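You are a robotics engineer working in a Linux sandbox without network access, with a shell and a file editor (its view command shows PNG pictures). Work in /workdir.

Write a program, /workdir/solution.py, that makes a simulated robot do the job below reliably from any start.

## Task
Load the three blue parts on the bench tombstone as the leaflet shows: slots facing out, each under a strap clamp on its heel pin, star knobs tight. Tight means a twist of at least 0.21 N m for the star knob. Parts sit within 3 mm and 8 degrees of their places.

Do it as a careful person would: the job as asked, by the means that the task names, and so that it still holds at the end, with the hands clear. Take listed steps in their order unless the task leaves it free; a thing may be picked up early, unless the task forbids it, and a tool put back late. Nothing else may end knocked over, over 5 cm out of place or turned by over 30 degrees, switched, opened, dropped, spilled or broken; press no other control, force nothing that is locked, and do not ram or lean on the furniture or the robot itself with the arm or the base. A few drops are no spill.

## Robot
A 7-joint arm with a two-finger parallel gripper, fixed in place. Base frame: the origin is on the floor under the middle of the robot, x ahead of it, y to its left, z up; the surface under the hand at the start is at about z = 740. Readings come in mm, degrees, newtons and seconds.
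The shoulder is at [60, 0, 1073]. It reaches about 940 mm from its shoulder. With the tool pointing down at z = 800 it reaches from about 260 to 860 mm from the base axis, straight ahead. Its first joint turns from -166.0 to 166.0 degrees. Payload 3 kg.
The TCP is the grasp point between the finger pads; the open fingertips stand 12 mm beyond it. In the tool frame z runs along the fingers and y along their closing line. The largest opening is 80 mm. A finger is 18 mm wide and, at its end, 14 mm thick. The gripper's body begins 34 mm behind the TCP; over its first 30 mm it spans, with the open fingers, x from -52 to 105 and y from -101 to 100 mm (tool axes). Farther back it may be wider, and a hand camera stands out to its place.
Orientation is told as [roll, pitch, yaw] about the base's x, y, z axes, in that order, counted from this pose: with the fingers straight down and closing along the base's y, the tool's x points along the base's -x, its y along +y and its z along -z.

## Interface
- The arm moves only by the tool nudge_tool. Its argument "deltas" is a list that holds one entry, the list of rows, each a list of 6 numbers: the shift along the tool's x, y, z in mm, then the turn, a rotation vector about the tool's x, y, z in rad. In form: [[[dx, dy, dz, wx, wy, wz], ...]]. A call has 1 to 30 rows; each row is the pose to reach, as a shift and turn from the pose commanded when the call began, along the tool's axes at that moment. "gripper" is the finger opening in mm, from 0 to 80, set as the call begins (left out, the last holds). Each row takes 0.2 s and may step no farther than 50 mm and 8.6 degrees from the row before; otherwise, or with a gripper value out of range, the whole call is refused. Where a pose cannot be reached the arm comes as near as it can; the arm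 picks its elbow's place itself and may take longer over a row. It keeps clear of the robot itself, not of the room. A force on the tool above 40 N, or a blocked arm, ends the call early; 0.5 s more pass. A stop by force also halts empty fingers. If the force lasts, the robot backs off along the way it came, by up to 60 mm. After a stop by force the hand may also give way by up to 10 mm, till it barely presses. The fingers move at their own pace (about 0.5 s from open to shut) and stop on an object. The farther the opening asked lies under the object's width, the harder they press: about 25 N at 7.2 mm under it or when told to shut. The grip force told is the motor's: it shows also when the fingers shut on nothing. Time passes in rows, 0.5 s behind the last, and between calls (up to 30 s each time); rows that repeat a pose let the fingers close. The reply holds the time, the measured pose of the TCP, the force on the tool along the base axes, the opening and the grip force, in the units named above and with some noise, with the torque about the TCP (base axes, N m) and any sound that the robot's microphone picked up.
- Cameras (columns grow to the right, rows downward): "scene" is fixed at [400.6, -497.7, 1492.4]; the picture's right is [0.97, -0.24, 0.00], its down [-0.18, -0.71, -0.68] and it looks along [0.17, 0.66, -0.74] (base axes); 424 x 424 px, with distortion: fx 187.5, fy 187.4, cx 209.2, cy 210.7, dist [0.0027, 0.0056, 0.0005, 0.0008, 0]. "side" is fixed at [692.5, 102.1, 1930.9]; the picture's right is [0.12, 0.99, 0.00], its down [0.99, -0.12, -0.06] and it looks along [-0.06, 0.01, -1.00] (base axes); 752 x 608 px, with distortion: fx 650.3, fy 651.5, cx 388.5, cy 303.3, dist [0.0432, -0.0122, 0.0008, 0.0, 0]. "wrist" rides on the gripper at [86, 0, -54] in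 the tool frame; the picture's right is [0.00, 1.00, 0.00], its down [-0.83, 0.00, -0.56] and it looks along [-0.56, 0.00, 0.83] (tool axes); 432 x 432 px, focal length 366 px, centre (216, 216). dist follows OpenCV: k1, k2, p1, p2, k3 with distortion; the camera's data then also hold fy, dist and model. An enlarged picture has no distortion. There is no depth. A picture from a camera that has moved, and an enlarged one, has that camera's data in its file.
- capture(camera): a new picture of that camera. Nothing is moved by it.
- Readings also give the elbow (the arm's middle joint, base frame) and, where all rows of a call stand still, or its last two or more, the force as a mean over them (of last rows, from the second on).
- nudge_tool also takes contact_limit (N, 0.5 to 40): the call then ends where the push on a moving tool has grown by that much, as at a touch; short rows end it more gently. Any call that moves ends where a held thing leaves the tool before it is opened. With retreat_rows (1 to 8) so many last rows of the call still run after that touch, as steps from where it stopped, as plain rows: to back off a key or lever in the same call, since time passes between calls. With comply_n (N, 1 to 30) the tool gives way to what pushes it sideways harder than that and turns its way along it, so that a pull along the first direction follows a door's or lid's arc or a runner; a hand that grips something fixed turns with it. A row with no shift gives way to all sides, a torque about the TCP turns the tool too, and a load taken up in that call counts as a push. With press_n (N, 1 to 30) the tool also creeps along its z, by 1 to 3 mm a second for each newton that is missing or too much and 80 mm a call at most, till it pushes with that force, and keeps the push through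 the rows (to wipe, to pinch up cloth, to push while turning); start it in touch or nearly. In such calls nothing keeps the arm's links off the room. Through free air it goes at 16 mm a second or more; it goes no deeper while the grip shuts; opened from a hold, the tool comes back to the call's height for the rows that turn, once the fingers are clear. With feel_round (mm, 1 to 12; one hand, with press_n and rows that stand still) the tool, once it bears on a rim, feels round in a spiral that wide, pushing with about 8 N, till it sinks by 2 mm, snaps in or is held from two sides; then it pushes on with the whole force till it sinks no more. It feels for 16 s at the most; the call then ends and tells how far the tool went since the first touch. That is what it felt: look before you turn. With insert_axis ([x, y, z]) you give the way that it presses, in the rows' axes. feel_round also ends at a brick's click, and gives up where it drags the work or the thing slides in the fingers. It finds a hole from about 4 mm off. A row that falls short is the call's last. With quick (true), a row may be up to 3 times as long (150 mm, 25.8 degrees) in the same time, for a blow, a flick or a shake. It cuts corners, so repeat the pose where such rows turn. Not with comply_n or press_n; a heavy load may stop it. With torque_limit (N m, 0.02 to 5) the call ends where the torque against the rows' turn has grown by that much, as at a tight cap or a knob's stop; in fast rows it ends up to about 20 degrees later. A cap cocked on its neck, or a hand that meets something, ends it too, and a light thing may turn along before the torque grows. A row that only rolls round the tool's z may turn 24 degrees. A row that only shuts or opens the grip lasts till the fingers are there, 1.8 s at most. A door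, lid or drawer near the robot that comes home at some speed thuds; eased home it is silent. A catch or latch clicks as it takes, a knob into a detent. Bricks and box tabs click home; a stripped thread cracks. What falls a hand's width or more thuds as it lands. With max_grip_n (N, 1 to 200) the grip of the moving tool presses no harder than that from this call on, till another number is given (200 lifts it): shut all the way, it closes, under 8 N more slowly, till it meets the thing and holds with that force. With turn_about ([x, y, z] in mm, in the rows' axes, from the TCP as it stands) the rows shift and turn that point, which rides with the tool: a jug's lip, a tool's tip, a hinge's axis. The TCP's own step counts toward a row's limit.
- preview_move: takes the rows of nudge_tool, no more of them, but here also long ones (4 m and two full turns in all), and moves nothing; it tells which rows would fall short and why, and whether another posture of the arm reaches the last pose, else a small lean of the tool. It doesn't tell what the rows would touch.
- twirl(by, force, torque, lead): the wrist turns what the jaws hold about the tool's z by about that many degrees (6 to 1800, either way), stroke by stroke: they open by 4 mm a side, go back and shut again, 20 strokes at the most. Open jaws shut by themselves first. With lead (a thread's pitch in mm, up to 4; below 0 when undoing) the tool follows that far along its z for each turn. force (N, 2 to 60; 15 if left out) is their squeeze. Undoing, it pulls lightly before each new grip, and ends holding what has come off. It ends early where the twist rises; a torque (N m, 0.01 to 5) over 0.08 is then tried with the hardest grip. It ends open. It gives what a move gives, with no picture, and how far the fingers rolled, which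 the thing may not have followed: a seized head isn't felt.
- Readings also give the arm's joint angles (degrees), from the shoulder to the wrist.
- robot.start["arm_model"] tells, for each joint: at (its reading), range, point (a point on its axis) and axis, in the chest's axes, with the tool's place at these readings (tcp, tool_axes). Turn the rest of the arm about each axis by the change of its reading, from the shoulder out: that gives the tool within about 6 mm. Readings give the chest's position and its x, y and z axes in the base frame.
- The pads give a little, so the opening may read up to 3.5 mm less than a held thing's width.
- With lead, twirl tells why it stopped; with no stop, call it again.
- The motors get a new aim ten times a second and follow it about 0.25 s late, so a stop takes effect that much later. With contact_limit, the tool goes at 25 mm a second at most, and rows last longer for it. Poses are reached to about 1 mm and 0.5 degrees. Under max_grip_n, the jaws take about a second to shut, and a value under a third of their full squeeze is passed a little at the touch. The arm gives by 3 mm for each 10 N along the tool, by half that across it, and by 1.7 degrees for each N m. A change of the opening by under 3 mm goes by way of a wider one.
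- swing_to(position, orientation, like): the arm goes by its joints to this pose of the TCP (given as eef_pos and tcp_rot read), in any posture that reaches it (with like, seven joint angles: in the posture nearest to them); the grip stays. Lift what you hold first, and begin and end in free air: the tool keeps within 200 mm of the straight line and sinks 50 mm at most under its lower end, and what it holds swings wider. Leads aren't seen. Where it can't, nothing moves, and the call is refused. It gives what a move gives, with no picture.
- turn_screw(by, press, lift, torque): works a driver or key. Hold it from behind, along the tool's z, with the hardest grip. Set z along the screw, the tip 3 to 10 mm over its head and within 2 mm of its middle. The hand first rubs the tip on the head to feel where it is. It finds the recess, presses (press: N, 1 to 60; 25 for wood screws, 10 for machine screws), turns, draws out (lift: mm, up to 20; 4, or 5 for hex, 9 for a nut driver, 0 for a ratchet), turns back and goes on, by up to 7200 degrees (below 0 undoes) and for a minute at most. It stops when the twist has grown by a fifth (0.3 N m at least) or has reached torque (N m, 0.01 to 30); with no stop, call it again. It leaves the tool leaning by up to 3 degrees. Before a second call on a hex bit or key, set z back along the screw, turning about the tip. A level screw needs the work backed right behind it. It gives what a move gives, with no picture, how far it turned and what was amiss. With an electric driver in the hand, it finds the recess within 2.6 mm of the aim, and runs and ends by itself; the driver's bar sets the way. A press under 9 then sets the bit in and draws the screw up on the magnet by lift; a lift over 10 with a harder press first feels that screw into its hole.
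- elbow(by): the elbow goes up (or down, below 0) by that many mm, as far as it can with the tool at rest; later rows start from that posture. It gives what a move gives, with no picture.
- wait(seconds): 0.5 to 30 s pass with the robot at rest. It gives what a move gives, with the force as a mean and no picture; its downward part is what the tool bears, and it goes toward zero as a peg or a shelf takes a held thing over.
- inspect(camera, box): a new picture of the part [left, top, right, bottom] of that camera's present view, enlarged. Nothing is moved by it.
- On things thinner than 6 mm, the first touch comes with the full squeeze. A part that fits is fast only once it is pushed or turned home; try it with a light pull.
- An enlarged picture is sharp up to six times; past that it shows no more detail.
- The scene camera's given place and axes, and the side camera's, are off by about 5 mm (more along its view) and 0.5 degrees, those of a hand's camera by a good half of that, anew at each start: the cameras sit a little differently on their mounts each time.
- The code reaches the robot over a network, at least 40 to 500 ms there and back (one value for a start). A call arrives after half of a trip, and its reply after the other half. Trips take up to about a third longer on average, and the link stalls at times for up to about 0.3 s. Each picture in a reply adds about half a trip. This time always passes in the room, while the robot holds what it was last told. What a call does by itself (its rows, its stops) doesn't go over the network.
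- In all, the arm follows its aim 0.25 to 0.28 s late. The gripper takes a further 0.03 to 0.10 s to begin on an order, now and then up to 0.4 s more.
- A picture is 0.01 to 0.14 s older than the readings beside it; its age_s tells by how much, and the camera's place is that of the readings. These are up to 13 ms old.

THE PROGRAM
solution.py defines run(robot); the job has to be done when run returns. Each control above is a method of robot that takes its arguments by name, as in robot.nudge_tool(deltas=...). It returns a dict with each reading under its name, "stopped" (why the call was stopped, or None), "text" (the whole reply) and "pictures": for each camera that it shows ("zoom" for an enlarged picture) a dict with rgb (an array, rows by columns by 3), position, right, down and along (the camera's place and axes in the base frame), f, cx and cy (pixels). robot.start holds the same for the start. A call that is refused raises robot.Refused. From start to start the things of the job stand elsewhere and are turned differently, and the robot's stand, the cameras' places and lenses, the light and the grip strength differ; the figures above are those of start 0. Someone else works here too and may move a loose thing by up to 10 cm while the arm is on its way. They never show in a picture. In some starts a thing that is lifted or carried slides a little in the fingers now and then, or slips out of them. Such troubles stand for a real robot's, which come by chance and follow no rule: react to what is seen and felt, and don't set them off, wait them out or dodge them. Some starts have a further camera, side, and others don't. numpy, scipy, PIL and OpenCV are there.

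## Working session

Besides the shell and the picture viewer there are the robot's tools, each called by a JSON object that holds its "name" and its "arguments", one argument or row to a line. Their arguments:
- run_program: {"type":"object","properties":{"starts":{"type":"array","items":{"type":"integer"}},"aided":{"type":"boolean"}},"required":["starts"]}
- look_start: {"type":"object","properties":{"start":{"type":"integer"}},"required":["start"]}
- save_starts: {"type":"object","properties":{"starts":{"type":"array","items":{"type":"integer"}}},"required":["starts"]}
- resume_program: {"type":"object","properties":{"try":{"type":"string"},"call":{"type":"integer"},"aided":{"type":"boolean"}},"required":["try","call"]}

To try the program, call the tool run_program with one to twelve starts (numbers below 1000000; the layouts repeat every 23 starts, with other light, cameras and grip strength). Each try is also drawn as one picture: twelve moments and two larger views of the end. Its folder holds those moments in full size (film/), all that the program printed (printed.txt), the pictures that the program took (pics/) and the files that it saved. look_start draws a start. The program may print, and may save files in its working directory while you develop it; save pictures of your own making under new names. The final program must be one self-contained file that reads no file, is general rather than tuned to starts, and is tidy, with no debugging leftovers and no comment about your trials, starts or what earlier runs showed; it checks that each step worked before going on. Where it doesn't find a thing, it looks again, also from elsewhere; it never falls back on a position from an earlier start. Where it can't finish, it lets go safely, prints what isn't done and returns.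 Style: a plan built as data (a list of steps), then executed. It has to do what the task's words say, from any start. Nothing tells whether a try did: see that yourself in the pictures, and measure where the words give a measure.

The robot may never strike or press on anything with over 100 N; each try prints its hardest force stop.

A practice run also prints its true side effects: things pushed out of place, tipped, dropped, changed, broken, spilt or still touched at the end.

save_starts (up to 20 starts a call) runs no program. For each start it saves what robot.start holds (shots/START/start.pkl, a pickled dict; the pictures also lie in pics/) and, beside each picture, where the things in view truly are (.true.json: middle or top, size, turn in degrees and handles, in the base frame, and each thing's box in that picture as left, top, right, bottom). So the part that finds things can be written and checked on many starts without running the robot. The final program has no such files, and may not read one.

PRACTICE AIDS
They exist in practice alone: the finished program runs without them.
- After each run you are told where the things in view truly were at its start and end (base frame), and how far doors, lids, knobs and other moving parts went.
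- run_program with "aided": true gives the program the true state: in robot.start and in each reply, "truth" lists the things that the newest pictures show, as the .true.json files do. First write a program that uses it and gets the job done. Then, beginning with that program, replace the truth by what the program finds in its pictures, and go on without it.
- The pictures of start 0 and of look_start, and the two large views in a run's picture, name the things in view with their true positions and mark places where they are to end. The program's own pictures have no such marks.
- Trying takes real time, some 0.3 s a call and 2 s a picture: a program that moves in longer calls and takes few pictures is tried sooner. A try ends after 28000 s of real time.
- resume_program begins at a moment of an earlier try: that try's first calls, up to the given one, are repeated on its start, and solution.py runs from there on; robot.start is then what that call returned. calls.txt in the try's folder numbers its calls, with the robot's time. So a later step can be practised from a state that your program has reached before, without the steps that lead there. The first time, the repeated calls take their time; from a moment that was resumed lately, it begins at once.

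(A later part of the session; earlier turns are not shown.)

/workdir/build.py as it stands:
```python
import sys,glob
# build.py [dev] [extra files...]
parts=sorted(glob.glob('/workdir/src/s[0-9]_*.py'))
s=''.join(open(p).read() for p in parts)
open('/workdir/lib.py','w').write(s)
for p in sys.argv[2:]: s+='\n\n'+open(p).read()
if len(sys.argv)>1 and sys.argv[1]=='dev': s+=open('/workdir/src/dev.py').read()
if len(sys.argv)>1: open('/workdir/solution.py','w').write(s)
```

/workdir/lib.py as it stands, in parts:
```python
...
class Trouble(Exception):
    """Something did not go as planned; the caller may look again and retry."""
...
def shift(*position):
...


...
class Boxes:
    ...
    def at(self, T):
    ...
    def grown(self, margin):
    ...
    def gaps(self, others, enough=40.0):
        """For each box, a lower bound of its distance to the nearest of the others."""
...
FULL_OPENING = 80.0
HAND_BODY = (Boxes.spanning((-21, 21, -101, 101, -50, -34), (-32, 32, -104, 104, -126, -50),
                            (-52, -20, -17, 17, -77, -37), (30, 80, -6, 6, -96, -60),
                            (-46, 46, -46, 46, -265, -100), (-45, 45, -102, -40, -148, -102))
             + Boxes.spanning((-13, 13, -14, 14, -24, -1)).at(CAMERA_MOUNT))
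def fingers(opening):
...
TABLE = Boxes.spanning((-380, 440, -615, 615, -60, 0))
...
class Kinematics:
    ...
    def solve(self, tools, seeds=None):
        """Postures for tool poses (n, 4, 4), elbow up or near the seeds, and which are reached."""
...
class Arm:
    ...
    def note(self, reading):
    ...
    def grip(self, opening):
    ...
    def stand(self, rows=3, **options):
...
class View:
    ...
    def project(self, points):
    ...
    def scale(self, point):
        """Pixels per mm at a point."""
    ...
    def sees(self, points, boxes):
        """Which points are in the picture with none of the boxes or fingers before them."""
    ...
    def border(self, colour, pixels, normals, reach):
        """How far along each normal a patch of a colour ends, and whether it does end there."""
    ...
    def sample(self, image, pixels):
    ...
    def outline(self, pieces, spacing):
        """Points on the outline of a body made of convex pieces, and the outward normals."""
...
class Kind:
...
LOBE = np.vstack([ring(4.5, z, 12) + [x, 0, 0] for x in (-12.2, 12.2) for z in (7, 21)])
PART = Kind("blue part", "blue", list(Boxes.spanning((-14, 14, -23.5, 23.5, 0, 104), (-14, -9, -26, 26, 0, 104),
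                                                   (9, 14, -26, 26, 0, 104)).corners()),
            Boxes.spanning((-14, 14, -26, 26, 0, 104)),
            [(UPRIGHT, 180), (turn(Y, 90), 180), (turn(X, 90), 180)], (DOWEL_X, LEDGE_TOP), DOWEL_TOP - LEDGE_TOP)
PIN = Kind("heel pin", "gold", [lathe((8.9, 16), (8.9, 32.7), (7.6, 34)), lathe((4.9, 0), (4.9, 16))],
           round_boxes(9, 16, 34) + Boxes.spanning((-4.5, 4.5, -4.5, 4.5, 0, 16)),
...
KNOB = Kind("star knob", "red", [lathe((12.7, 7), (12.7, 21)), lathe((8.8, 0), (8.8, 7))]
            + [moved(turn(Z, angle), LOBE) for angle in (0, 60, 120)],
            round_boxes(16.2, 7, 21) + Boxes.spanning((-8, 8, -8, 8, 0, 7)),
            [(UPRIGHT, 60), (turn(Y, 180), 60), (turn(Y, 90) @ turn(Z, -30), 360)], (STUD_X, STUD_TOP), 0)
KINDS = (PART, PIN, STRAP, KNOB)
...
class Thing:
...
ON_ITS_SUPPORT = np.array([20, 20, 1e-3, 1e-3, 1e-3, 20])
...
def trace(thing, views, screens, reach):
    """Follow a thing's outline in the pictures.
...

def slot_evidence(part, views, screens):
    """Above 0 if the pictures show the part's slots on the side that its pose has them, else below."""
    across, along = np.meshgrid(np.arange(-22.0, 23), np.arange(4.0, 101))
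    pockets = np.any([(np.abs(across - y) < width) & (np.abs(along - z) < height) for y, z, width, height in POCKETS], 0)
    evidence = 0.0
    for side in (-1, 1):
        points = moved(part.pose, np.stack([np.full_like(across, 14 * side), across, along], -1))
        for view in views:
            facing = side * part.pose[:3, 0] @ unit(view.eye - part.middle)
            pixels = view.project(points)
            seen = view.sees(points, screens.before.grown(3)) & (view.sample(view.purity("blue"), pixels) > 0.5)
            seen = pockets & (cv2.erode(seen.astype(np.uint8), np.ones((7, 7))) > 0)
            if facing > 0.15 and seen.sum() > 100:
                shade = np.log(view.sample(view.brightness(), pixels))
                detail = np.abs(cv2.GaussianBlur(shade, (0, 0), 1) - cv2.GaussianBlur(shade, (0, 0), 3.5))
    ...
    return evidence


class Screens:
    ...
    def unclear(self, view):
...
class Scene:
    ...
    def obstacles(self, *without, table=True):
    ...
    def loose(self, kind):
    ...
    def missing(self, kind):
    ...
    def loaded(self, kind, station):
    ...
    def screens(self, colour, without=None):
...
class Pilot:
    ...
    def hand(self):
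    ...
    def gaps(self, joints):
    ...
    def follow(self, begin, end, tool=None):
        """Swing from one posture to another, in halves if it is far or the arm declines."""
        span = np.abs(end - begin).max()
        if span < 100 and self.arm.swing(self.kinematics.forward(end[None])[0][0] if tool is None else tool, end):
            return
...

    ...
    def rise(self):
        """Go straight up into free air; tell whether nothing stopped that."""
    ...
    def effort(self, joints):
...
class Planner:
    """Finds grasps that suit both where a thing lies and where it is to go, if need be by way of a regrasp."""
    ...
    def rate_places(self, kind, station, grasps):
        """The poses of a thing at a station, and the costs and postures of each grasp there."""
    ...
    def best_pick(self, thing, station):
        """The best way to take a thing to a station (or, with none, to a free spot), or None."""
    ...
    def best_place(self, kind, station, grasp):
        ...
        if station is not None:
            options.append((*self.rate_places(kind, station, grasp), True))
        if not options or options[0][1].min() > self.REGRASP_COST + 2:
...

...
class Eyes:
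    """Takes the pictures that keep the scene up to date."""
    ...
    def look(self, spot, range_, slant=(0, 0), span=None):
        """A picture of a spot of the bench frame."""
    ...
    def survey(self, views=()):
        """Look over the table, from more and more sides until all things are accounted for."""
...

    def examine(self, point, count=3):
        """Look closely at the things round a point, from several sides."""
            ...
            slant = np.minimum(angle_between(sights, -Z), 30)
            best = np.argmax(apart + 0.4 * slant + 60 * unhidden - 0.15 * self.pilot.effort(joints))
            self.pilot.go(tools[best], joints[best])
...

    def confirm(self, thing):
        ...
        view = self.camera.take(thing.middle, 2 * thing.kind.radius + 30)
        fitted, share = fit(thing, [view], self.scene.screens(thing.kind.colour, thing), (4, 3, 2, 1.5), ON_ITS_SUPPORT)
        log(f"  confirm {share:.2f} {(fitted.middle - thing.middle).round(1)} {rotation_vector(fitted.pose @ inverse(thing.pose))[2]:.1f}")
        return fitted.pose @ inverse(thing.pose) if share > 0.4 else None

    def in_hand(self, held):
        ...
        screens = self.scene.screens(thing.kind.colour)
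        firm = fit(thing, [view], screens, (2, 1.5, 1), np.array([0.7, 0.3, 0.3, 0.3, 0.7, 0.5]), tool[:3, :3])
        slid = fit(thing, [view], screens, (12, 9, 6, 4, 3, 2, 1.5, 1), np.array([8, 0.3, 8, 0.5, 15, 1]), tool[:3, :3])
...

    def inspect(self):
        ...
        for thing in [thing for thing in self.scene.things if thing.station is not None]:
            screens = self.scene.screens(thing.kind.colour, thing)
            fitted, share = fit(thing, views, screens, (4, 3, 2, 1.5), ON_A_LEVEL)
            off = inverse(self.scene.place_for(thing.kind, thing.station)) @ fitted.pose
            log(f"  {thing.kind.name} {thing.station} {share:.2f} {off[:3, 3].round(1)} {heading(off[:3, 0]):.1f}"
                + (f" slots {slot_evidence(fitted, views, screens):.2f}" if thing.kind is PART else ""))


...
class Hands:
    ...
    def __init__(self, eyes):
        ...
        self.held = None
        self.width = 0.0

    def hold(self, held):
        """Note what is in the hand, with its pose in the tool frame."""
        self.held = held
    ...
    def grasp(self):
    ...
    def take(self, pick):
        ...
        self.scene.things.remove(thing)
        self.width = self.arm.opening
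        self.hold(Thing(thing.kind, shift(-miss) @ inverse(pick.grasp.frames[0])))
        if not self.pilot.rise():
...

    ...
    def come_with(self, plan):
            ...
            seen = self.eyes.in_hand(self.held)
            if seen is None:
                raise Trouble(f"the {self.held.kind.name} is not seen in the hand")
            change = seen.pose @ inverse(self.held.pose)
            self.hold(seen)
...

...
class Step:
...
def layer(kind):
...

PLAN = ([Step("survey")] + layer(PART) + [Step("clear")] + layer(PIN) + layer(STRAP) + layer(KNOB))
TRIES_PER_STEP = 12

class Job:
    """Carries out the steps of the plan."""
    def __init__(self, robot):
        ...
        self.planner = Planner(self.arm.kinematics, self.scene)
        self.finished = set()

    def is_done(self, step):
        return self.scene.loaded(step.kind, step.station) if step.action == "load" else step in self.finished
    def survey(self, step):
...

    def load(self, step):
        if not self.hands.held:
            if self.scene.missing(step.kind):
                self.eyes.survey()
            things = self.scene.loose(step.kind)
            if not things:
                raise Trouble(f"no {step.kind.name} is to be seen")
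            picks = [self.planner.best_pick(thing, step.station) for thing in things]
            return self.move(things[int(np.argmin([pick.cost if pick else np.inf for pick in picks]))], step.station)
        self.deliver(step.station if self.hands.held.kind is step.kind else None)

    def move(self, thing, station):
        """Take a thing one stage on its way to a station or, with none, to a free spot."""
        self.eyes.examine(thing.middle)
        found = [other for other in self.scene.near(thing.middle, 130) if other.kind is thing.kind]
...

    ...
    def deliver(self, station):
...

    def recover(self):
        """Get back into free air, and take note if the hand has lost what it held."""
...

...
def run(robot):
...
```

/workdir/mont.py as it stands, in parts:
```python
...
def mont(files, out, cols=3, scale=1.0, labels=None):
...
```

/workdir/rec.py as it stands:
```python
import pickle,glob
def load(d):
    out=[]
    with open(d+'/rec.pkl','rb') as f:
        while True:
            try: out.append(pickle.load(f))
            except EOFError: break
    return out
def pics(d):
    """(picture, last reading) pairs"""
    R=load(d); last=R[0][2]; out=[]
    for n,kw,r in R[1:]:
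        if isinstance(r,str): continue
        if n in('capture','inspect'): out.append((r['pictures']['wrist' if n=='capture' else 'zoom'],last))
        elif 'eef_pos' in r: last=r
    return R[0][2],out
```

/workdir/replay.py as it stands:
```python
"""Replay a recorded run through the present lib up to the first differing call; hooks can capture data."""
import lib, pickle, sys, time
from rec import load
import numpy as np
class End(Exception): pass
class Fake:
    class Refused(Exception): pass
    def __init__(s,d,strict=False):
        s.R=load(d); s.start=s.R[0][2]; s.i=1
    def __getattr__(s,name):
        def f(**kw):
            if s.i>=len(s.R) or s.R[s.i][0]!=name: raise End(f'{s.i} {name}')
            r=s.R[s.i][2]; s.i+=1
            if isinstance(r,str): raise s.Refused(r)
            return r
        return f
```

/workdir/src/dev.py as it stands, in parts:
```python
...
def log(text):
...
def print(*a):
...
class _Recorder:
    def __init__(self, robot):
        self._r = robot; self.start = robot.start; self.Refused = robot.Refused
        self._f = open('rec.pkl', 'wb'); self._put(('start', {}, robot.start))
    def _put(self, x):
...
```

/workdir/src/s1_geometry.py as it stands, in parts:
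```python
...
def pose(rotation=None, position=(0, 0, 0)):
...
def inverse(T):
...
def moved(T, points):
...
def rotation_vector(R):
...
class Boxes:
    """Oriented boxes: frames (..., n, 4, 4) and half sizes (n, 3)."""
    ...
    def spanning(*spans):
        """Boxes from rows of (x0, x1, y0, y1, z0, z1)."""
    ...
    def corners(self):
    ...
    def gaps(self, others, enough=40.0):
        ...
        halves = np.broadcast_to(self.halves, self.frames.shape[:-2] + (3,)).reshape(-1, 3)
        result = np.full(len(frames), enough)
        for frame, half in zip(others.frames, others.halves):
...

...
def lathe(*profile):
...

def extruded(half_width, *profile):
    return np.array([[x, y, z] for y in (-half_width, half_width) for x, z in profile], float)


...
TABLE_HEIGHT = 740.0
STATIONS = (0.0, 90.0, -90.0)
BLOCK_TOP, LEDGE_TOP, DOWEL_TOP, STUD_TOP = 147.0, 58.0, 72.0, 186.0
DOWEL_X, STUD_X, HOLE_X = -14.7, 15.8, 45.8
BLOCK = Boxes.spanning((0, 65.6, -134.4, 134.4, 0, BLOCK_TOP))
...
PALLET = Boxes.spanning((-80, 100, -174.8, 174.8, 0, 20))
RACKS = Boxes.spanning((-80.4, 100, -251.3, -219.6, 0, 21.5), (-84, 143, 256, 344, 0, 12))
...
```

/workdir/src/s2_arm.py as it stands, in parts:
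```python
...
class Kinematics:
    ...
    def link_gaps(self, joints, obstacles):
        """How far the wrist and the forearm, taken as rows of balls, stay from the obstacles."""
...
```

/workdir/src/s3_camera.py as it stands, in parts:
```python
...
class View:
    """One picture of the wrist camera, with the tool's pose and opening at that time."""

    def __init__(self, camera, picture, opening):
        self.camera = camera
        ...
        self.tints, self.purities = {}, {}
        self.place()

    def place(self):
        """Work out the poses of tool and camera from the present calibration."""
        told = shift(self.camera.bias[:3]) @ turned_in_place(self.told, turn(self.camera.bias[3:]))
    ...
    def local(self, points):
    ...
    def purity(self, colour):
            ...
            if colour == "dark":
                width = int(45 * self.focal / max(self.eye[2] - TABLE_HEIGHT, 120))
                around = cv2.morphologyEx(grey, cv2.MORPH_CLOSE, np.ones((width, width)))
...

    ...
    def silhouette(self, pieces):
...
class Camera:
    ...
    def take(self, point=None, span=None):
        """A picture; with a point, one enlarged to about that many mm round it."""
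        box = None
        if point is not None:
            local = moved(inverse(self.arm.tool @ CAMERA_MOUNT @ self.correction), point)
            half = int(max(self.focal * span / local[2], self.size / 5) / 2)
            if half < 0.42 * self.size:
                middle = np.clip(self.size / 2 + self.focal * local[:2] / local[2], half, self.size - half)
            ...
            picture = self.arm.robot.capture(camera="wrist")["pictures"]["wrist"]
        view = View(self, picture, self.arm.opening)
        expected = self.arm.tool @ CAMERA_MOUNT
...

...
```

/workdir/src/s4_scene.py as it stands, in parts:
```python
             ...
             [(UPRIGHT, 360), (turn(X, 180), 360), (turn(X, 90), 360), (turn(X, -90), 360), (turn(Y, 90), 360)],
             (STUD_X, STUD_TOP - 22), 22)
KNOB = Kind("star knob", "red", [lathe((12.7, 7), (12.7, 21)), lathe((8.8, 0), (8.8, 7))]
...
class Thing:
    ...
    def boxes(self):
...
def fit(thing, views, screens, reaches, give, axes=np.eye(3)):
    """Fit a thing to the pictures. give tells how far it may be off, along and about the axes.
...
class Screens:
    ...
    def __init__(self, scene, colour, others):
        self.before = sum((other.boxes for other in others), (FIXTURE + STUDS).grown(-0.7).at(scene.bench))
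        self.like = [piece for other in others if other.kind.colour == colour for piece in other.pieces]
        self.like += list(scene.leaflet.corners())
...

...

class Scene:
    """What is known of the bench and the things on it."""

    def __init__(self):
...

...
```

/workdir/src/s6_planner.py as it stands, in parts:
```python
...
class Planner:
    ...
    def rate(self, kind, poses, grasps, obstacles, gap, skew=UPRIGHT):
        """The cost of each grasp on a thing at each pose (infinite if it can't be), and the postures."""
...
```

```bash
cd /workdir; for d in runs/012_* runs/013_* runs/017*; do echo $d $(stat -c %y $d/printed.txt | cut -c12-19) $(stat -c %y $d | cut -c12-19); done | sort -k2; cat > t20.py <<'E'
from replay import *
from lib import *
import lib
from t9 import draw
from mont import mont
lib.log=lambda s:None
# capture in-hand views
got=[]
orig=Eyes.in_hand
def ih(self,held):
    take=self.camera.take
    def tk(*a):
        v=take(*a); got.append((v,Thing(held.kind,self.pilot.arm.tool@held.pose),self.scene.screens(held.kind.colour),self.pilot.arm.tool,self.scene.bench)); return v
    self.camera.take=tk
    try: return orig(self,held)
    finally: del self.camera.take
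Eyes.in_hand=ih
import cProfile,pstats
F=Fake(sys.argv[1]); pr=cProfile.Profile(); pr.enable()
try: lib.run(F)
except End as e: print('end',e)
pr.disable(); pstats.Stats(pr).sort_stats('cumtime').print_stats(32)
for g in got: g[0].camera.arm=None
pickle.dump(got,open('v/inhand.pkl','wb'))
E
export OMP_NUM_THREADS=1 OPENBLAS_NUM_THREADS=1; python3 t20.py runs/018_start0 | cut -c1-150 | grep -v "not seen"
```

```text
runs/012_start10 15:19:57 15:20:06
runs/012_start5 15:19:57 15:20:07
runs/012_start8 15:19:59 15:20:08
runs/012_start12 15:20:05 15:20:13
runs/012_start3 15:20:19 15:20:26
runs/012_start4 15:20:22 15:20:29
runs/012_start6 15:20:22 15:20:29
runs/012_start7 15:20:30 15:20:36
runs/012_start1 15:20:47 15:20:55
runs/012_start11 15:20:54 15:21:01
runs/012_start9 15:20:54 15:21:01
runs/013_start15 15:22:10 15:22:18
runs/013_start21 15:22:10 15:22:18
runs/013_start22 15:22:17 15:22:24
runs/013_start13 15:22:20 15:22:26
runs/013_start14 15:22:35 15:22:41
runs/013_start19 15:22:35 15:22:41
runs/013_start16 15:22:37 15:22:44
runs/013_start20 15:22:38 15:22:44
runs/013_start17 15:22:59 15:23:06
runs/013_start18 15:23:03 15:23:10
runs/017_start0 16:02:13 16:02:23
Not done: load strap clamp at the left station; load strap clamp at the right station; inspect strap clamp; load star knob at the middle station; load
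         14465772 function calls (14463409 primitive calls) in 78.021 seconds

   Ordered by: cumulative time
   List reduced from 494 to 32 due to restriction <32>

   ncalls  tottime  percall  cumtime  percall filename:lineno(function)
        1    0.001    0.001   78.025   78.025 /workdir/lib.py:1675(run)
       21    0.005    0.000   46.117    2.196 /workdir/lib.py:1616(load)
      150    0.118    0.001   37.039    0.247 /workdir/lib.py:1153(rate)
     1167    3.268    0.003   31.960    0.027 /workdir/lib.py:258(solve)
       32    0.002    0.000   29.849    0.933 /workdir/lib.py:1236(best_pick)
       11    0.002    0.000   29.190    2.654 /workdir/lib.py:857(observe)
       44    0.268    0.006   28.241    0.642 /workdir/lib.py:882(search)
       41    0.061    0.001   27.119    0.661 /workdir/lib.py:1219(picks)
       10    0.005    0.000   25.639    2.564 /workdir/lib.py:1627(move)
        1    0.002    0.002   23.323   23.323 /workdir/lib.py:1598(survey)
   301937   21.588    0.000   21.588    0.000 {method 'reduce' of 'numpy.ufunc' objects}
     5034    0.256    0.000   20.664    0.004 /workdir/lib.py:407(sees)
      619    0.032    0.000   20.196    0.033 /workdir/lib.py:914(votes)
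        1    0.000    0.000   20.111   20.111 /workdir/lib.py:1350(survey)
     5044    4.661    0.001   19.770    0.004 /workdir/lib.py:143(entries)
       23    0.143    0.006   13.617    0.592 /workdir/lib.py:921(identify)
    21605    9.274    0.000   11.522    0.001 /workdir/lib.py:245(forward)
       10    0.001    0.000   11.364    1.136 /workdir/lib.py:1361(examine)
    20566    2.491    0.000   11.054    0.001 /workdir/lib.py:52(rotation_vector)
       58    0.001    0.000    9.685    0.167 /workdir/lib.py:1179(rate_places)
      501    3.897    0.008    9.101    0.018 /workdir/lib.py:124(gaps)
    50079    0.030    0.000    8.021    0.000 {method 'max' of 'numpy.ndarray' objects}
    20206    0.014    0.000    7.702    0.000 {method 'min' of 'numpy.ndarray' objects}
        1    0.001    0.001    6.193    6.193 /workdir/lib.py:1606(clear)
       87    0.003    0.000    5.285    0.061 /workdir/lib.py:1003(go)
      263    0.098    0.000    5.157    0.020 /workdir/lib.py:758(fit)
     1218    0.103    0.000    4.913    0.004 /workdir/lib.py:733(trace)
      783    0.035    0.000    4.784    0.006 /workdir/lib.py:994(raised)
```

```bash
cd /workdir; cat > t21.py <<'E'
from lib import *
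import pickle,sys
from mont import mont
got=pickle.load(open('v/inhand.pkl','rb'))
def draw(v,th,sc,reach=2):
    s=v.scale(th.middle); im=v.rgb.clip(0,255).astype(np.uint8)[...,::-1].copy(); k=432/im.shape[0]; im=cv2.resize(im,(432,432),interpolation=cv2.INTER_AREA)
    P,N=v.outline(th.pieces,max(2*s,2)); px=v.project(P)
    seen=v.sees(P,sc.before)&(v.sample(sc.unclear(v),px+2*N)<.5)
    m,hh=v.border(th.kind.colour,px,N,max(reach*s,2))
    for p,n_,mm,ok,h_ in zip(px,N,m,seen,hh):
        cv2.circle(im,tuple((p*k-.5).round().astype(int)),1,(0,255,0) if ok else (0,0,255),-1)
        if ok and h_: cv2.circle(im,tuple(((p+mm*n_)*k-.5).round().astype(int)),1,(255,255,255),-1)
    return im,f'{np.median(m[seen&hh])/s if (seen&hh).any() else 0:.2f}mm s={s:.1f} {v.size}'
if __name__=='__main__':
    ims,labs=zip(*[draw(*g[:3]) for g in got[:14]])
    idx=[0,1,4,5,6,7,9,10,11,12,13]
    mont([ims[i] for i in idx],'v/a.png',4,1,[f'{i} '+labs[i] for i in idx])
E
python3 t21.py
```

```text
(no output)
```

View /workdir/v/a.png

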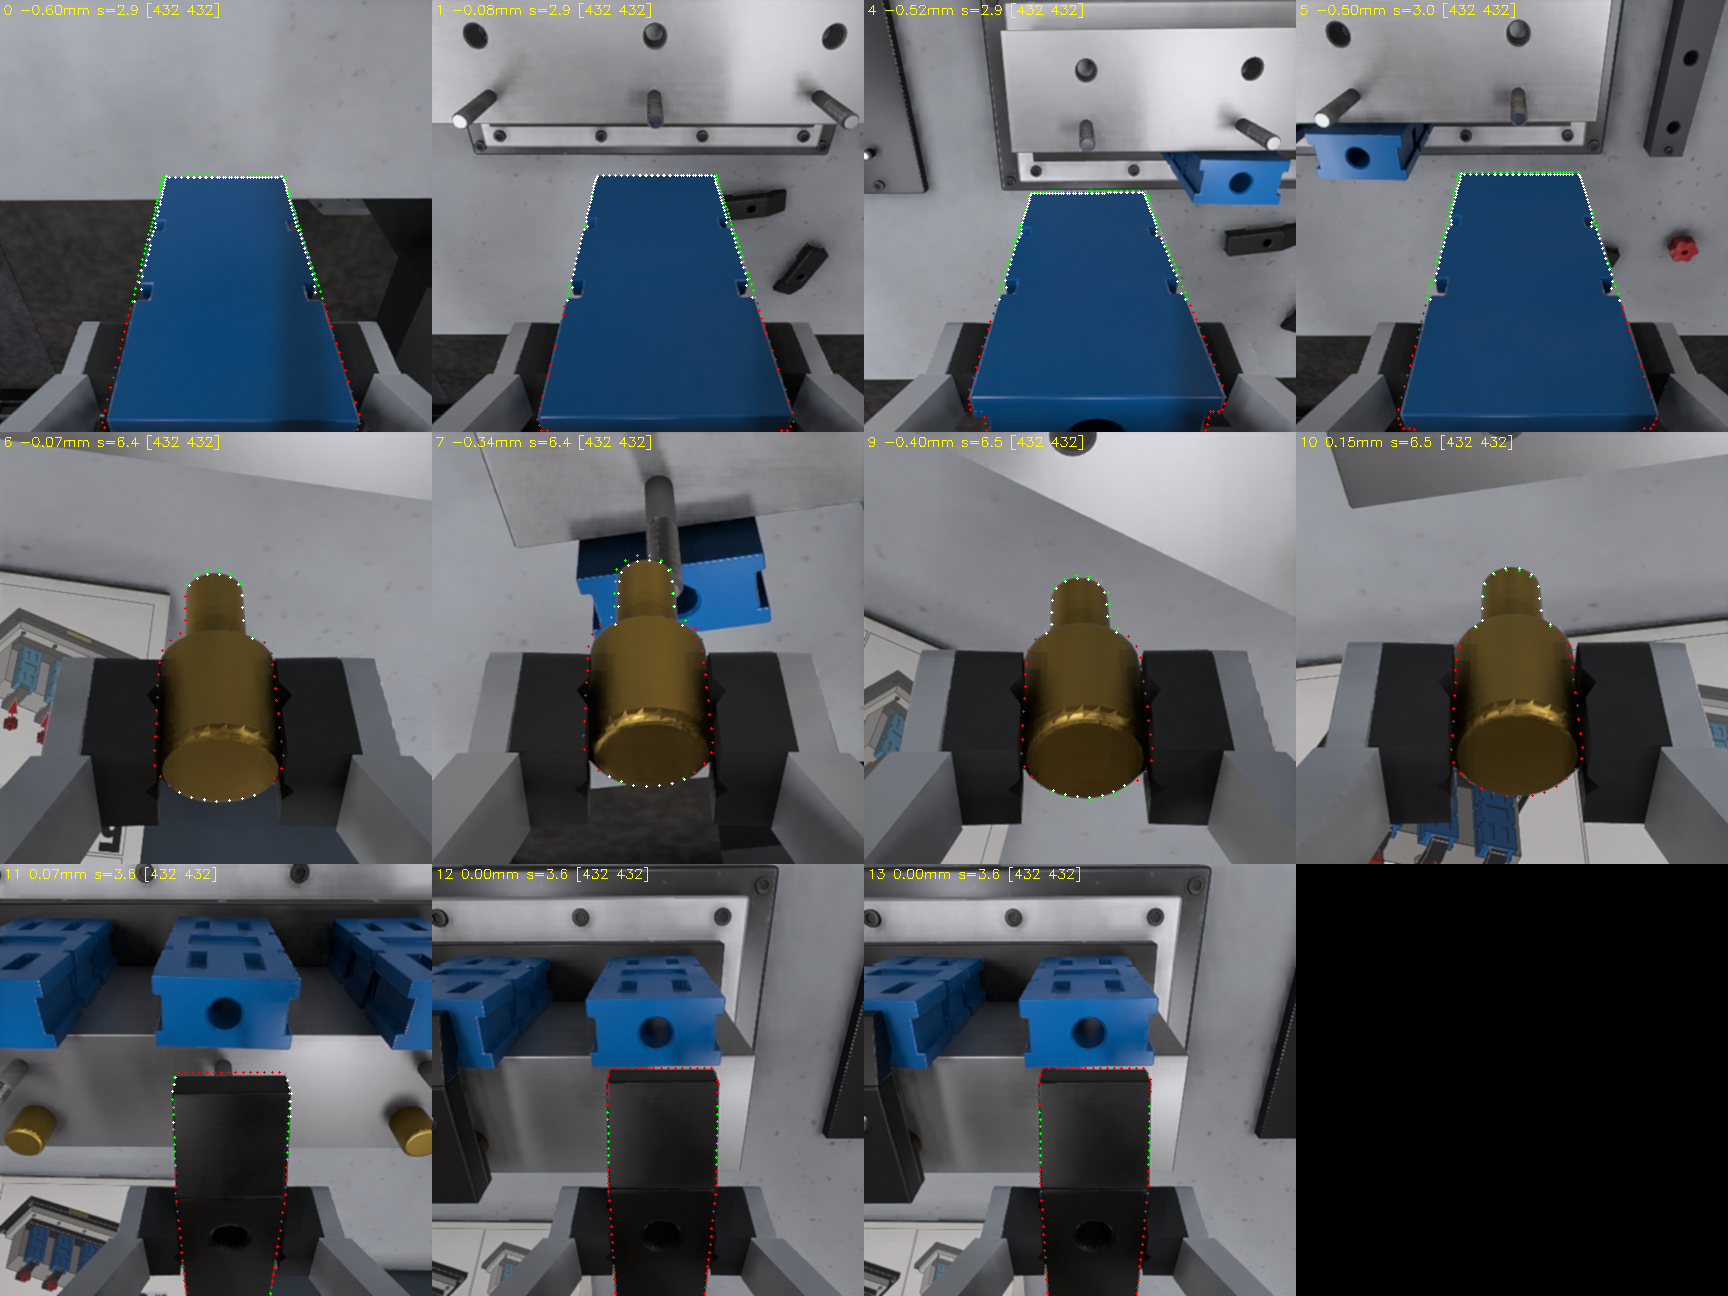

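```bash
cd /workdir; cat > t22.py <<'E'
from replay import *
from lib import *
import lib
lib.log=lambda s:None
orig=Planner.best_place
def bp(self,kind,station,grasp):
    poses,costs,post=self.rate_places(kind,station,grasp)
    tools=poses@grasp.frames[0]
    print(costs.ravel(), grasp.frames[0].round(2), grasp.widths)
    ob=self.scene.obstacles(table=False)
    for T in tools:
        q,ok=self.kinematics.solve(T[None]); print((HAND_BODY.grown(2.5)+fingers(grasp.widths[0]+8)).at(T).gaps(ob).round(1),ok,q.round(),self.kinematics.low,self.kinematics.high)
    raise End()
Planner.best_place=bp
try: lib.run(Fake(sys.argv[1]))
except End as e: print('end',e)
E
python3 t22.py runs/018_start0
```

```text
[inf inf] [[ 1.    0.    0.    1.18]
 [-0.   -1.   -0.   -0.  ]
 [ 0.   -0.   -1.   85.6 ]
 [ 0.    0.    0.    1.  ]] [51.7]
[ 1.8  5.1 31.1 15.1 40.  40.  38.2  4.   8.6  4.   8.6] [ True] [[  11.   22.   -0.  119.    0.   39. -169.]] [-160.  -95. -160.   36. -160.  -29. -205.] [160.  95. 160. 170. 160. 175. 115.]
[-34.1 -28.9 -30.  -18.9  21.1  23.1 -29.6   4.  -17.6   4.  -17.6] [False] [[ 89.  95. -48. 102. 118. -29.  26.]] [-160.  -95. -160.   36. -160.  -29. -205.] [160.  95. 160. 170. 160. 175. 115.]
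end 
```

```bash
cd /workdir; python3 - <<'E'
s=open('t22.py').read()
s=s.replace("    raise End()","    T=tools[:1]; K=self.kinematics; q,ok=K.solve(T); print(K.solve(shift(50*Z)@T,q), K.link_gaps(q,ob+TABLE.at(self.scene.bench)),(HAND_BODY.grown(2.5)+fingers(grasp.widths[0]+8)).at(T).gaps(ob,8)); print(self.rate(kind,poses,grasp,ob,4)); print(station,poses[0])\n    raise End()")
open('t22.py','w').write(s)
E
python3 t22.py runs/018_start0 | tail -16; sed -n '/def rate_places/,/return poses/p' src/s6_planner.py
```

```text
 [ 0.   -0.   -1.   85.6 ]
 [ 0.    0.    0.    1.  ]] [51.7]
[ 1.8  5.1 31.1 15.1 40.  40.  38.2  4.   8.6  4.   8.6] [ True] [[  11.   22.   -0.  119.    0.   39. -169.]] [-160.  -95. -160.   36. -160.  -29. -205.] [160.  95. 160. 170. 160. 175. 115.]
[-34.1 -28.9 -30.  -18.9  21.1  23.1 -29.6   4.  -17.6   4.  -17.6] [False] [[ 89.  95. -48. 102. 118. -29.  26.]] [-160.  -95. -160.   36. -160.  -29. -205.] [160.  95. 160. 170. 160. 175. 115.]
(array([[ 1.08071000e+01,  1.64499465e+01, -1.40544158e-04,
         1.18364236e+02,  1.42102407e-03,  4.51905925e+01,
        -1.69203732e+02]]), array([ True])) [130.36755881] [[1 5 8 8 8 8 8 4 8 4 8]]
(array([[inf],
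       [inf]]), array([[[0., 0., 0., 0., 0., 0., 0.]],

       [[0., 0., 0., 0., 0., 0., 0.]]]))
0.0 [[ 9.99999983e-01 -1.86881029e-04  0.00000000e+00  6.35565251e+02]
 [ 1.86881029e-04  9.99999983e-01  0.00000000e+00  1.10066572e+02]
 [ 0.00000000e+00  0.00000000e+00  1.00000000e+00  7.98081114e+02]
 [ 0.00000000e+00  0.00000000e+00  0.00000000e+00  1.00000000e+00]]
end 
    def rate_places(self, kind, station, grasps):
        """The poses of a thing at a station, and the costs and postures of each grasp there."""
        poses = self.scene.place_for(kind, station) @ self.handling[kind].symmetries
        if kind is PIN:
            # Where the fingertips would meet the block, the pin is left to slide the last of its way.
            poses = np.concatenate([shift(early * Z) @ poses for early in (2, 7)])
        costs, postures = self.rate(kind, poses, grasps, self.scene.obstacles(table=False), self.RELEASE_GAP)
        costs += 0.2 * (poses[:, 2:3, 3] - poses[:, 2, 3].min()) * (kind is PIN)
        if kind is KNOB:
            costs[:, angle_between(grasps.frames[:, :3, 2], -Z) > 5] = np.inf
        return poses, costs, postures
```

```bash
cd /workdir; python3 - <<'E'
def sub(f,a,b):
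    s=open(f).read(); assert a in s,(f,a); open(f,'w').write(s.replace(a,b))
sub('src/s1_geometry.py','result = np.full(len(frames), enough)','result = np.full(len(frames), float(enough))')
sub('src/s1_geometry.py','''def extruded(''','''def bevelled(boxes, bevel):
    return list(np.concatenate([boxes.grown(-bevel * (1 - axis)).corners() for axis in np.eye(3)], 1))


def extruded(''')
f='src/s3_camera.py'
sub(f,'def __init__(self, camera, picture, opening):','def __init__(self, camera, picture, opening, range_=None):')
sub(f,'''        self.place()

    def place''','''        self.place()
        self.range = range_ or max(self.eye[2] - TABLE_HEIGHT, 120)

    def place''')
sub(f,'width = int(45 * self.focal / max(self.eye[2] - TABLE_HEIGHT, 120))','width = int(45 * self.focal / self.range)')
sub(f,'''        box = None
''','''        box = range_ = None
''')
sub(f,'''            half = int(max(self.focal * span / local[2], self.size / 5) / 2)
''','''            range_ = local[2]
            half = int(max(self.focal * span / range_, self.size / 5) / 2)
''')
sub(f,'view = View(self, picture, self.arm.opening)','view = View(self, picture, self.arm.opening, range_)')
f='src/s4_scene.py'
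s=open(f).read()
i=s.index('        self.like = [piece for other'); j=s.index('class Scene:')
s=s[:i]+'''        self.ground = list(scene.leaflet.corners())
        if colour == "dark":
            self.ground += list((PALLET + RACKS + Boxes.spanning((-36, 0, -135, 135, 38, BLOCK_TOP))).at(scene.bench).corners())
        self.unlike = [piece for other in others if other.kind.colour != colour for piece in other.pieces]
        self.unlike.append(BLOCK.at(scene.bench).corners()[0, 1::2])
        self.like = [piece for other in others if other.kind.colour == colour for piece in other.pieces]
        self.masks = {}

    def unclear(self, view):
        if view not in self.masks:
            mask = view.silhouette(self.ground) > view.silhouette(self.unlike)
            mask = mask | view.silhouette(self.like + list(view.hand.corners()))
            self.masks[view] = cv2.dilate(mask, np.ones((3, 3))).astype(np.float32)
        return self.masks[view]


'''+s[j:]
open(f,'w').write(s)
sub('src/s1_geometry.py','147.0, 58.0, 72.0, 186.0','147.0, 58.0, 74.0, 186.0')
sub(f,'(STUD_X, STUD_TOP - 22), 22)','(STUD_X, STUD_TOP - 24), 24)')
E
python3 build.py; cat > t23.py <<'E'
from t21 import *
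import copy
def run(idx,pieces):
    out=[]
    for i in idx:
        v,th,sc,tool,bench=got[i]; k=copy.copy(th.kind); k.pieces=pieces; th=Thing(k,th.pose)
        S=Scene(); S.bench=bench; S.leaflet=Boxes(); sc=S.screens(k.colour)
        f,q=fit(th,[v],sc,(12,9,6,4,3,2,1.5,1),np.array([8,.3,8,.5,15,1]),tool[:3,:3])
        foot=(f.pose[:3,3]-th.pose[:3,3])@tool[:3,:3] if th.pose[2,2]>0 else (moved(f.pose,[0,0,104])-moved(th.pose,[0,0,104]))@tool[:3,:3]
        out.append(f"{q:.2f} {foot[[0,2]].round(1)} {(rotation_vector(f.pose@inverse(th.pose))@tool[:3,:3])[1]:.1f}")
    return ' | '.join(out)
for w,c in ((26,0),(26,1),(26,1.5),(25.7,1),(25.6,1.2)):
    print(w,c,run([0,1,2,4,5],bevelled(Boxes.spanning((-14,14,-23.5,23.5,0,104),(-14,-9,-w,w,0,104),(9,14,-w,w,0,104)),c)))
for r,c in ((4.9,0),(4.9,1),(4.8,.5),(4.8,1),(4.7,.5),(4.7,1)):
    print(r,c,run([6,7,9],[lathe((8.9-c,16),(8.9,16+c),(8.9,32.7),(7.6,34)),lathe((r-c,0),(r,c),(r,16))]))
E
python3 t23.py
```

```text
26 0 0.97 [-2.3  2.8] 0.8 | 0.93 [-1.4  2.4] -0.1 | 0.95 [-2.2  2.1] 0.2 | 0.94 [-2.   2.1] 0.2 | 0.94 [-1.6  1.8] 0.2
26 1 0.96 [-1.4  2.1] 0.6 | 0.94 [-0.4  1.6] -0.1 | 0.94 [-1.   1.1] 0.2 | 0.95 [-0.8  1. ] 0.3 | 0.95 [-0.6  0.9] 0.2
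26 1.5 0.96 [-0.8  1.6] 0.7 | 0.95 [0.1 1.1] -0.1 | 0.95 [-0.4  0.5] 0.2 | 0.95 [-0.2  0.4] 0.3 | 0.93 [-0.1  0.6] 0.1
25.7 1 0.97 [-0.6  0.7] 0.4 | 0.93 [ 0.5 -0. ] -0.2 | 0.95 [-0.  -0.6] 0.3 | 0.95 [ 0.2 -0.6] 0.3 | 0.93 [ 0.2 -0.5] 0.1
25.6 1.2 0.98 [-0.1 -0.1] 0.4 | 0.94 [ 1.  -0.8] -0.1 | 0.95 [ 0.4 -1.2] 0.1 | 0.94 [ 0.7 -1.3] 0.2 | 0.93 [ 0.7 -1.2] 0.0
4.9 0 0.84 [-2.2  1.3] 0.9 | 0.85 [-3.   1.9] 0.8 | 0.88 [-3.   2.2] 0.8
4.9 1 0.92 [-0.3  0.3] 0.5 | 0.88 [-0.9  0.7] 0.6 | 0.92 [-0.9  0.9] 0.4
4.8 0.5 0.96 [-1.   0.8] 1.3 | 0.95 [-1.8  1.3] 1.5 | 0.84 [-1.7  1.5] 0.8
4.8 1 0.92 [-0.   0.2] 0.8 | 0.90 [-0.7  0.6] 1.0 | 0.92 [-0.8  0.9] 0.6
4.7 0.5 0.95 [-0.8  0.7] 1.5 | 0.95 [-1.6  1.3] 1.9 | 0.88 [-1.5  1.4] 1.0
4.7 1 0.96 [0.2 0.1] 1.1 | 0.91 [-0.3  0.5] 1.7 | 0.92 [-0.6  0.9] 1.0
```

```bash
cd /workdir; python3 - <<'E'
def sub(f,a,b):
    s=open(f).read(); assert a in s,(f,a); open(f,'w').write(s.replace(a,b))
f='src/s4_scene.py'
sub(f,'''PART = Kind("blue part", "blue", list(Boxes.spanning((-14, 14, -23.5, 23.5, 0, 104), (-14, -9, -26, 26, 0, 104),
                                                   (9, 14, -26, 26, 0, 104)).corners()),
''','''PART = Kind("blue part", "blue",
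            bevelled(Boxes.spanning((-14, 14, -23.5, 23.5, 0, 104), (-14, -9, -25.8, 25.8, 0, 104), (9, 14, -25.8, 25.8, 0, 104)), 1),
''')
sub(f,'[lathe((8.9, 16), (8.9, 32.7), (7.6, 34)), lathe((4.9, 0), (4.9, 16))]','[lathe((7.7, 16), (8.9, 17.2), (8.9, 32.7), (7.6, 34)), lathe((3.6, 0), (4.9, 1.3), (4.9, 16))]')
sub(f,'''def slot_evidence(''','''def in_sight(thing, views, screens):
    """Whether the pictures show enough of a thing's outline to tell anything."""
    return len(trace(thing, views, screens, 2)[1]) >= 18


def slot_evidence(''')
sub('src/s5_pilot.py','span = np.abs(end - begin).max()\n        if span < 100 and','span = np.abs((end - begin) * [1, 1, 1, 1, 1, 1, 0.55]).max()\n        if span < 100 and')
f='src/s6_planner.py'
sub(f,'def rate_places(self, kind, station, grasps):','def rate_places(self, kind, station, grasps, margin=0.0):')
sub(f,'self.rate(kind, poses, grasps, self.scene.obstacles(table=False), self.RELEASE_GAP)','self.rate(kind, poses, grasps, self.scene.obstacles(table=False).grown(margin), self.RELEASE_GAP)')
sub(f,'options.append((*self.rate_places(kind, station, grasp), True))','options.append((*self.rate_places(kind, station, grasp, -1.5), True))')
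f='src/s7_eyes.py'
sub(f,'''        fitted, share = fit(thing, [view], self.scene.screens(thing.kind.colour, thing), (4, 3, 2, 1.5), ON_ITS_SUPPORT)
''','''        screens = self.scene.screens(thing.kind.colour, thing)
        if not in_sight(thing, [view], screens):
            log("  confirm: not in sight")
            return np.eye(4)
        fitted, share = fit(thing, [view], screens, (4, 3, 2, 1.5), ON_ITS_SUPPORT)
''')
sub(f,'''        firm = fit(''','''        if not in_sight(thing, [view], screens):
            log("  in hand: not in sight")
            return held
        firm = fit(''')
sub(f,'def examine(self, point, count=3):','def examine(self, point, count):')
sub(f,'- 0.15 * self.pilot.effort(joints))','- 0.25 * self.pilot.effort(joints))')
f='src/s8_job.py'
sub(f,'self.eyes.examine(thing.middle)','self.eyes.examine(thing.middle, 3 if thing.kind is PART else 2)')
sub(f,'''        self.width = 0.0

''','''        self.width = 0.0
        self.setbacks = 0

''')
sub(f,'''        self.width = self.arm.opening
''','''        self.width, self.setbacks = self.arm.opening, 0
''')
sub(f,'''            if seen is None:
                raise Trouble(f"the {self.held.kind.name} is not seen in the hand")
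''','''            if seen is None and not final:
                return target, final
            if seen is None:
                raise Trouble(f"the {self.held.kind.name} is not seen in the hand")
''')
s=open(f).read()
i=s.index('    def load(self, step):'); j=s.index('    def move(self')
s=s[:i]+'''    def load(self, step):
        if self.scene.missing(step.kind):
            self.eyes.survey()
        things = self.scene.loose(step.kind)
        if not things:
            raise Trouble(f"no {step.kind.name} is to be seen")
        picks = [self.planner.best_pick(thing, step.station) for thing in things]
        self.move(things[int(np.argmin([pick.cost if pick else np.inf for pick in picks]))], step.station)

'''+s[j:]
i=s.index('    def recover(self):')
s=s[:i]+'''    def attempt(self, step):
        """Work on a step, having first come back into free air and dealt with what the last try left."""
        if self.troubled:
            self.troubled = False
            self.arm.stand(2)
            lost = self.hands.held and self.arm.opening < self.hands.width - 6
            if lost:
                self.hands.hold(None)
            self.pilot.rise()
            if lost:
                self.eyes.survey()
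        if self.hands.held:
            self.hands.setbacks += 1
            self.deliver(step.station if self.hands.held.kind is step.kind and self.hands.setbacks < 3 else None)
        else:
            getattr(self, step.action)(step)

    def withdraw(self, step):
        self.arm.grip(FULL_OPENING)
        self.eyes.look((-120, 0, 0), 480)
        self.finished.add(step)


def run(robot):
    job = Job(robot)
    tries = dict.fromkeys(PLAN, 0)
    while pending := [step for step in PLAN if not job.is_done(step)]:
        step = pending[0]
        tries[step] += 1
        if tries[step] > TRIES_PER_STEP:
            break
        log(f"{step} ({job.arm.reading['clock']:.0f} s)")
        try:
            job.attempt(step)
        except Trouble as trouble:
            print(f"{step}: {trouble}")
            job.troubled = True
    print("Not done: " + "; ".join(map(str, pending)) if pending else "The tombstone is loaded.")
'''
s=s.replace("        self.finished = set()\n","        self.finished = set()\n        self.troubled = False\n").replace("+ layer(KNOB))","+ layer(KNOB) + [Step(\"withdraw\")])").replace("TRIES_PER_STEP = 12","TRIES_PER_STEP = 8")
open(f,'w').write(s)
s=open('src/dev.py').read()
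s=s.replace("        self._f = open(","        self.count = 0\n        self._f = open(").replace("        def f(**kw):\n","        def f(**kw):\n            self.count += 1\n")
s+='''
_attempt, _init = Job.attempt, Job.__init__
_states = {}
def _att(self, step):
    T = lambda t: t and (t.kind.name, t.pose.copy(), t.station)
    c = self.eyes.camera; a = self.arm
    _states[a.robot.count] = dict(bench=self.scene.bench, leaflet=(self.scene.leaflet.frames, self.scene.leaflet.halves), things=[T(t) for t in self.scene.things],
        camera=(c.correction, c.bias, c.white), finished=[PLAN.index(s) for s in self.finished], held=T(self.hands.held), width=self.hands.width,
        reading={k: v for k, v in a.reading.items() if k != 'pictures'}, aim=a.aim, troubled=self.troubled)
    _pickle.dump(_states, open('states.pkl', 'wb')); log(f'   [call {a.robot.count}]')
    _attempt(self, step)
def _in(self, robot):
    if not RESUME: return _init(self, robot)
    d, n = RESUME
    robot.start = _pickle.load(open(f'/workdir/{d}/rec.pkl', 'rb'))[2]
    _init(self, robot); restore(self, _pickle.load(open(f'/workdir/{d}/states.pkl', 'rb'))[n])
def restore(self, s):
    K = {k.name: k for k in KINDS}; T = lambda t: t and Thing(K[t[0]], t[1], t[2]); c = self.eyes.camera
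    self.scene.bench = s['bench']; self.scene.leaflet = Boxes(*s['leaflet']); self.scene.things = [T(t) for t in s['things']]
    c.correction, c.bias, c.white = s['camera']; self.finished = {PLAN[i] for i in s['finished']}
    self.hands.hold(T(s['held'])); self.hands.width = s['width']; self.arm.note(s['reading']); self.arm.aim = s['aim']; self.troubled = s['troubled']
Job.attempt, Job.__init__ = _att, _in
'''
open('src/dev.py','w').write(s)
open('build.py','w').write('''import sys,glob,os
# build.py [dev|final] [extra files...];  RESUME="dir call" in the environment resumes a dev run
parts=sorted(glob.glob('/workdir/src/s[0-9]_*.py'))
s=''.join(open(p).read() for p in parts)
open('/workdir/lib.py','w').write(s+'\\ndef log(text): pass\\n')
for p in sys.argv[2:]: s+='\\n\\n'+open(p).read()
if len(sys.argv)>1 and sys.argv[1]=='dev':
    r=os.environ.get('RESUME','').split()
    s+=f'\\nRESUME={(r[0],int(r[1])) if r else None}\\n'+open('/workdir/src/dev.py').read()
if len(sys.argv)>1: open('/workdir/solution.py','w').write(s)
''')
E
python3 build.py dev
```

```text
(no output)
```

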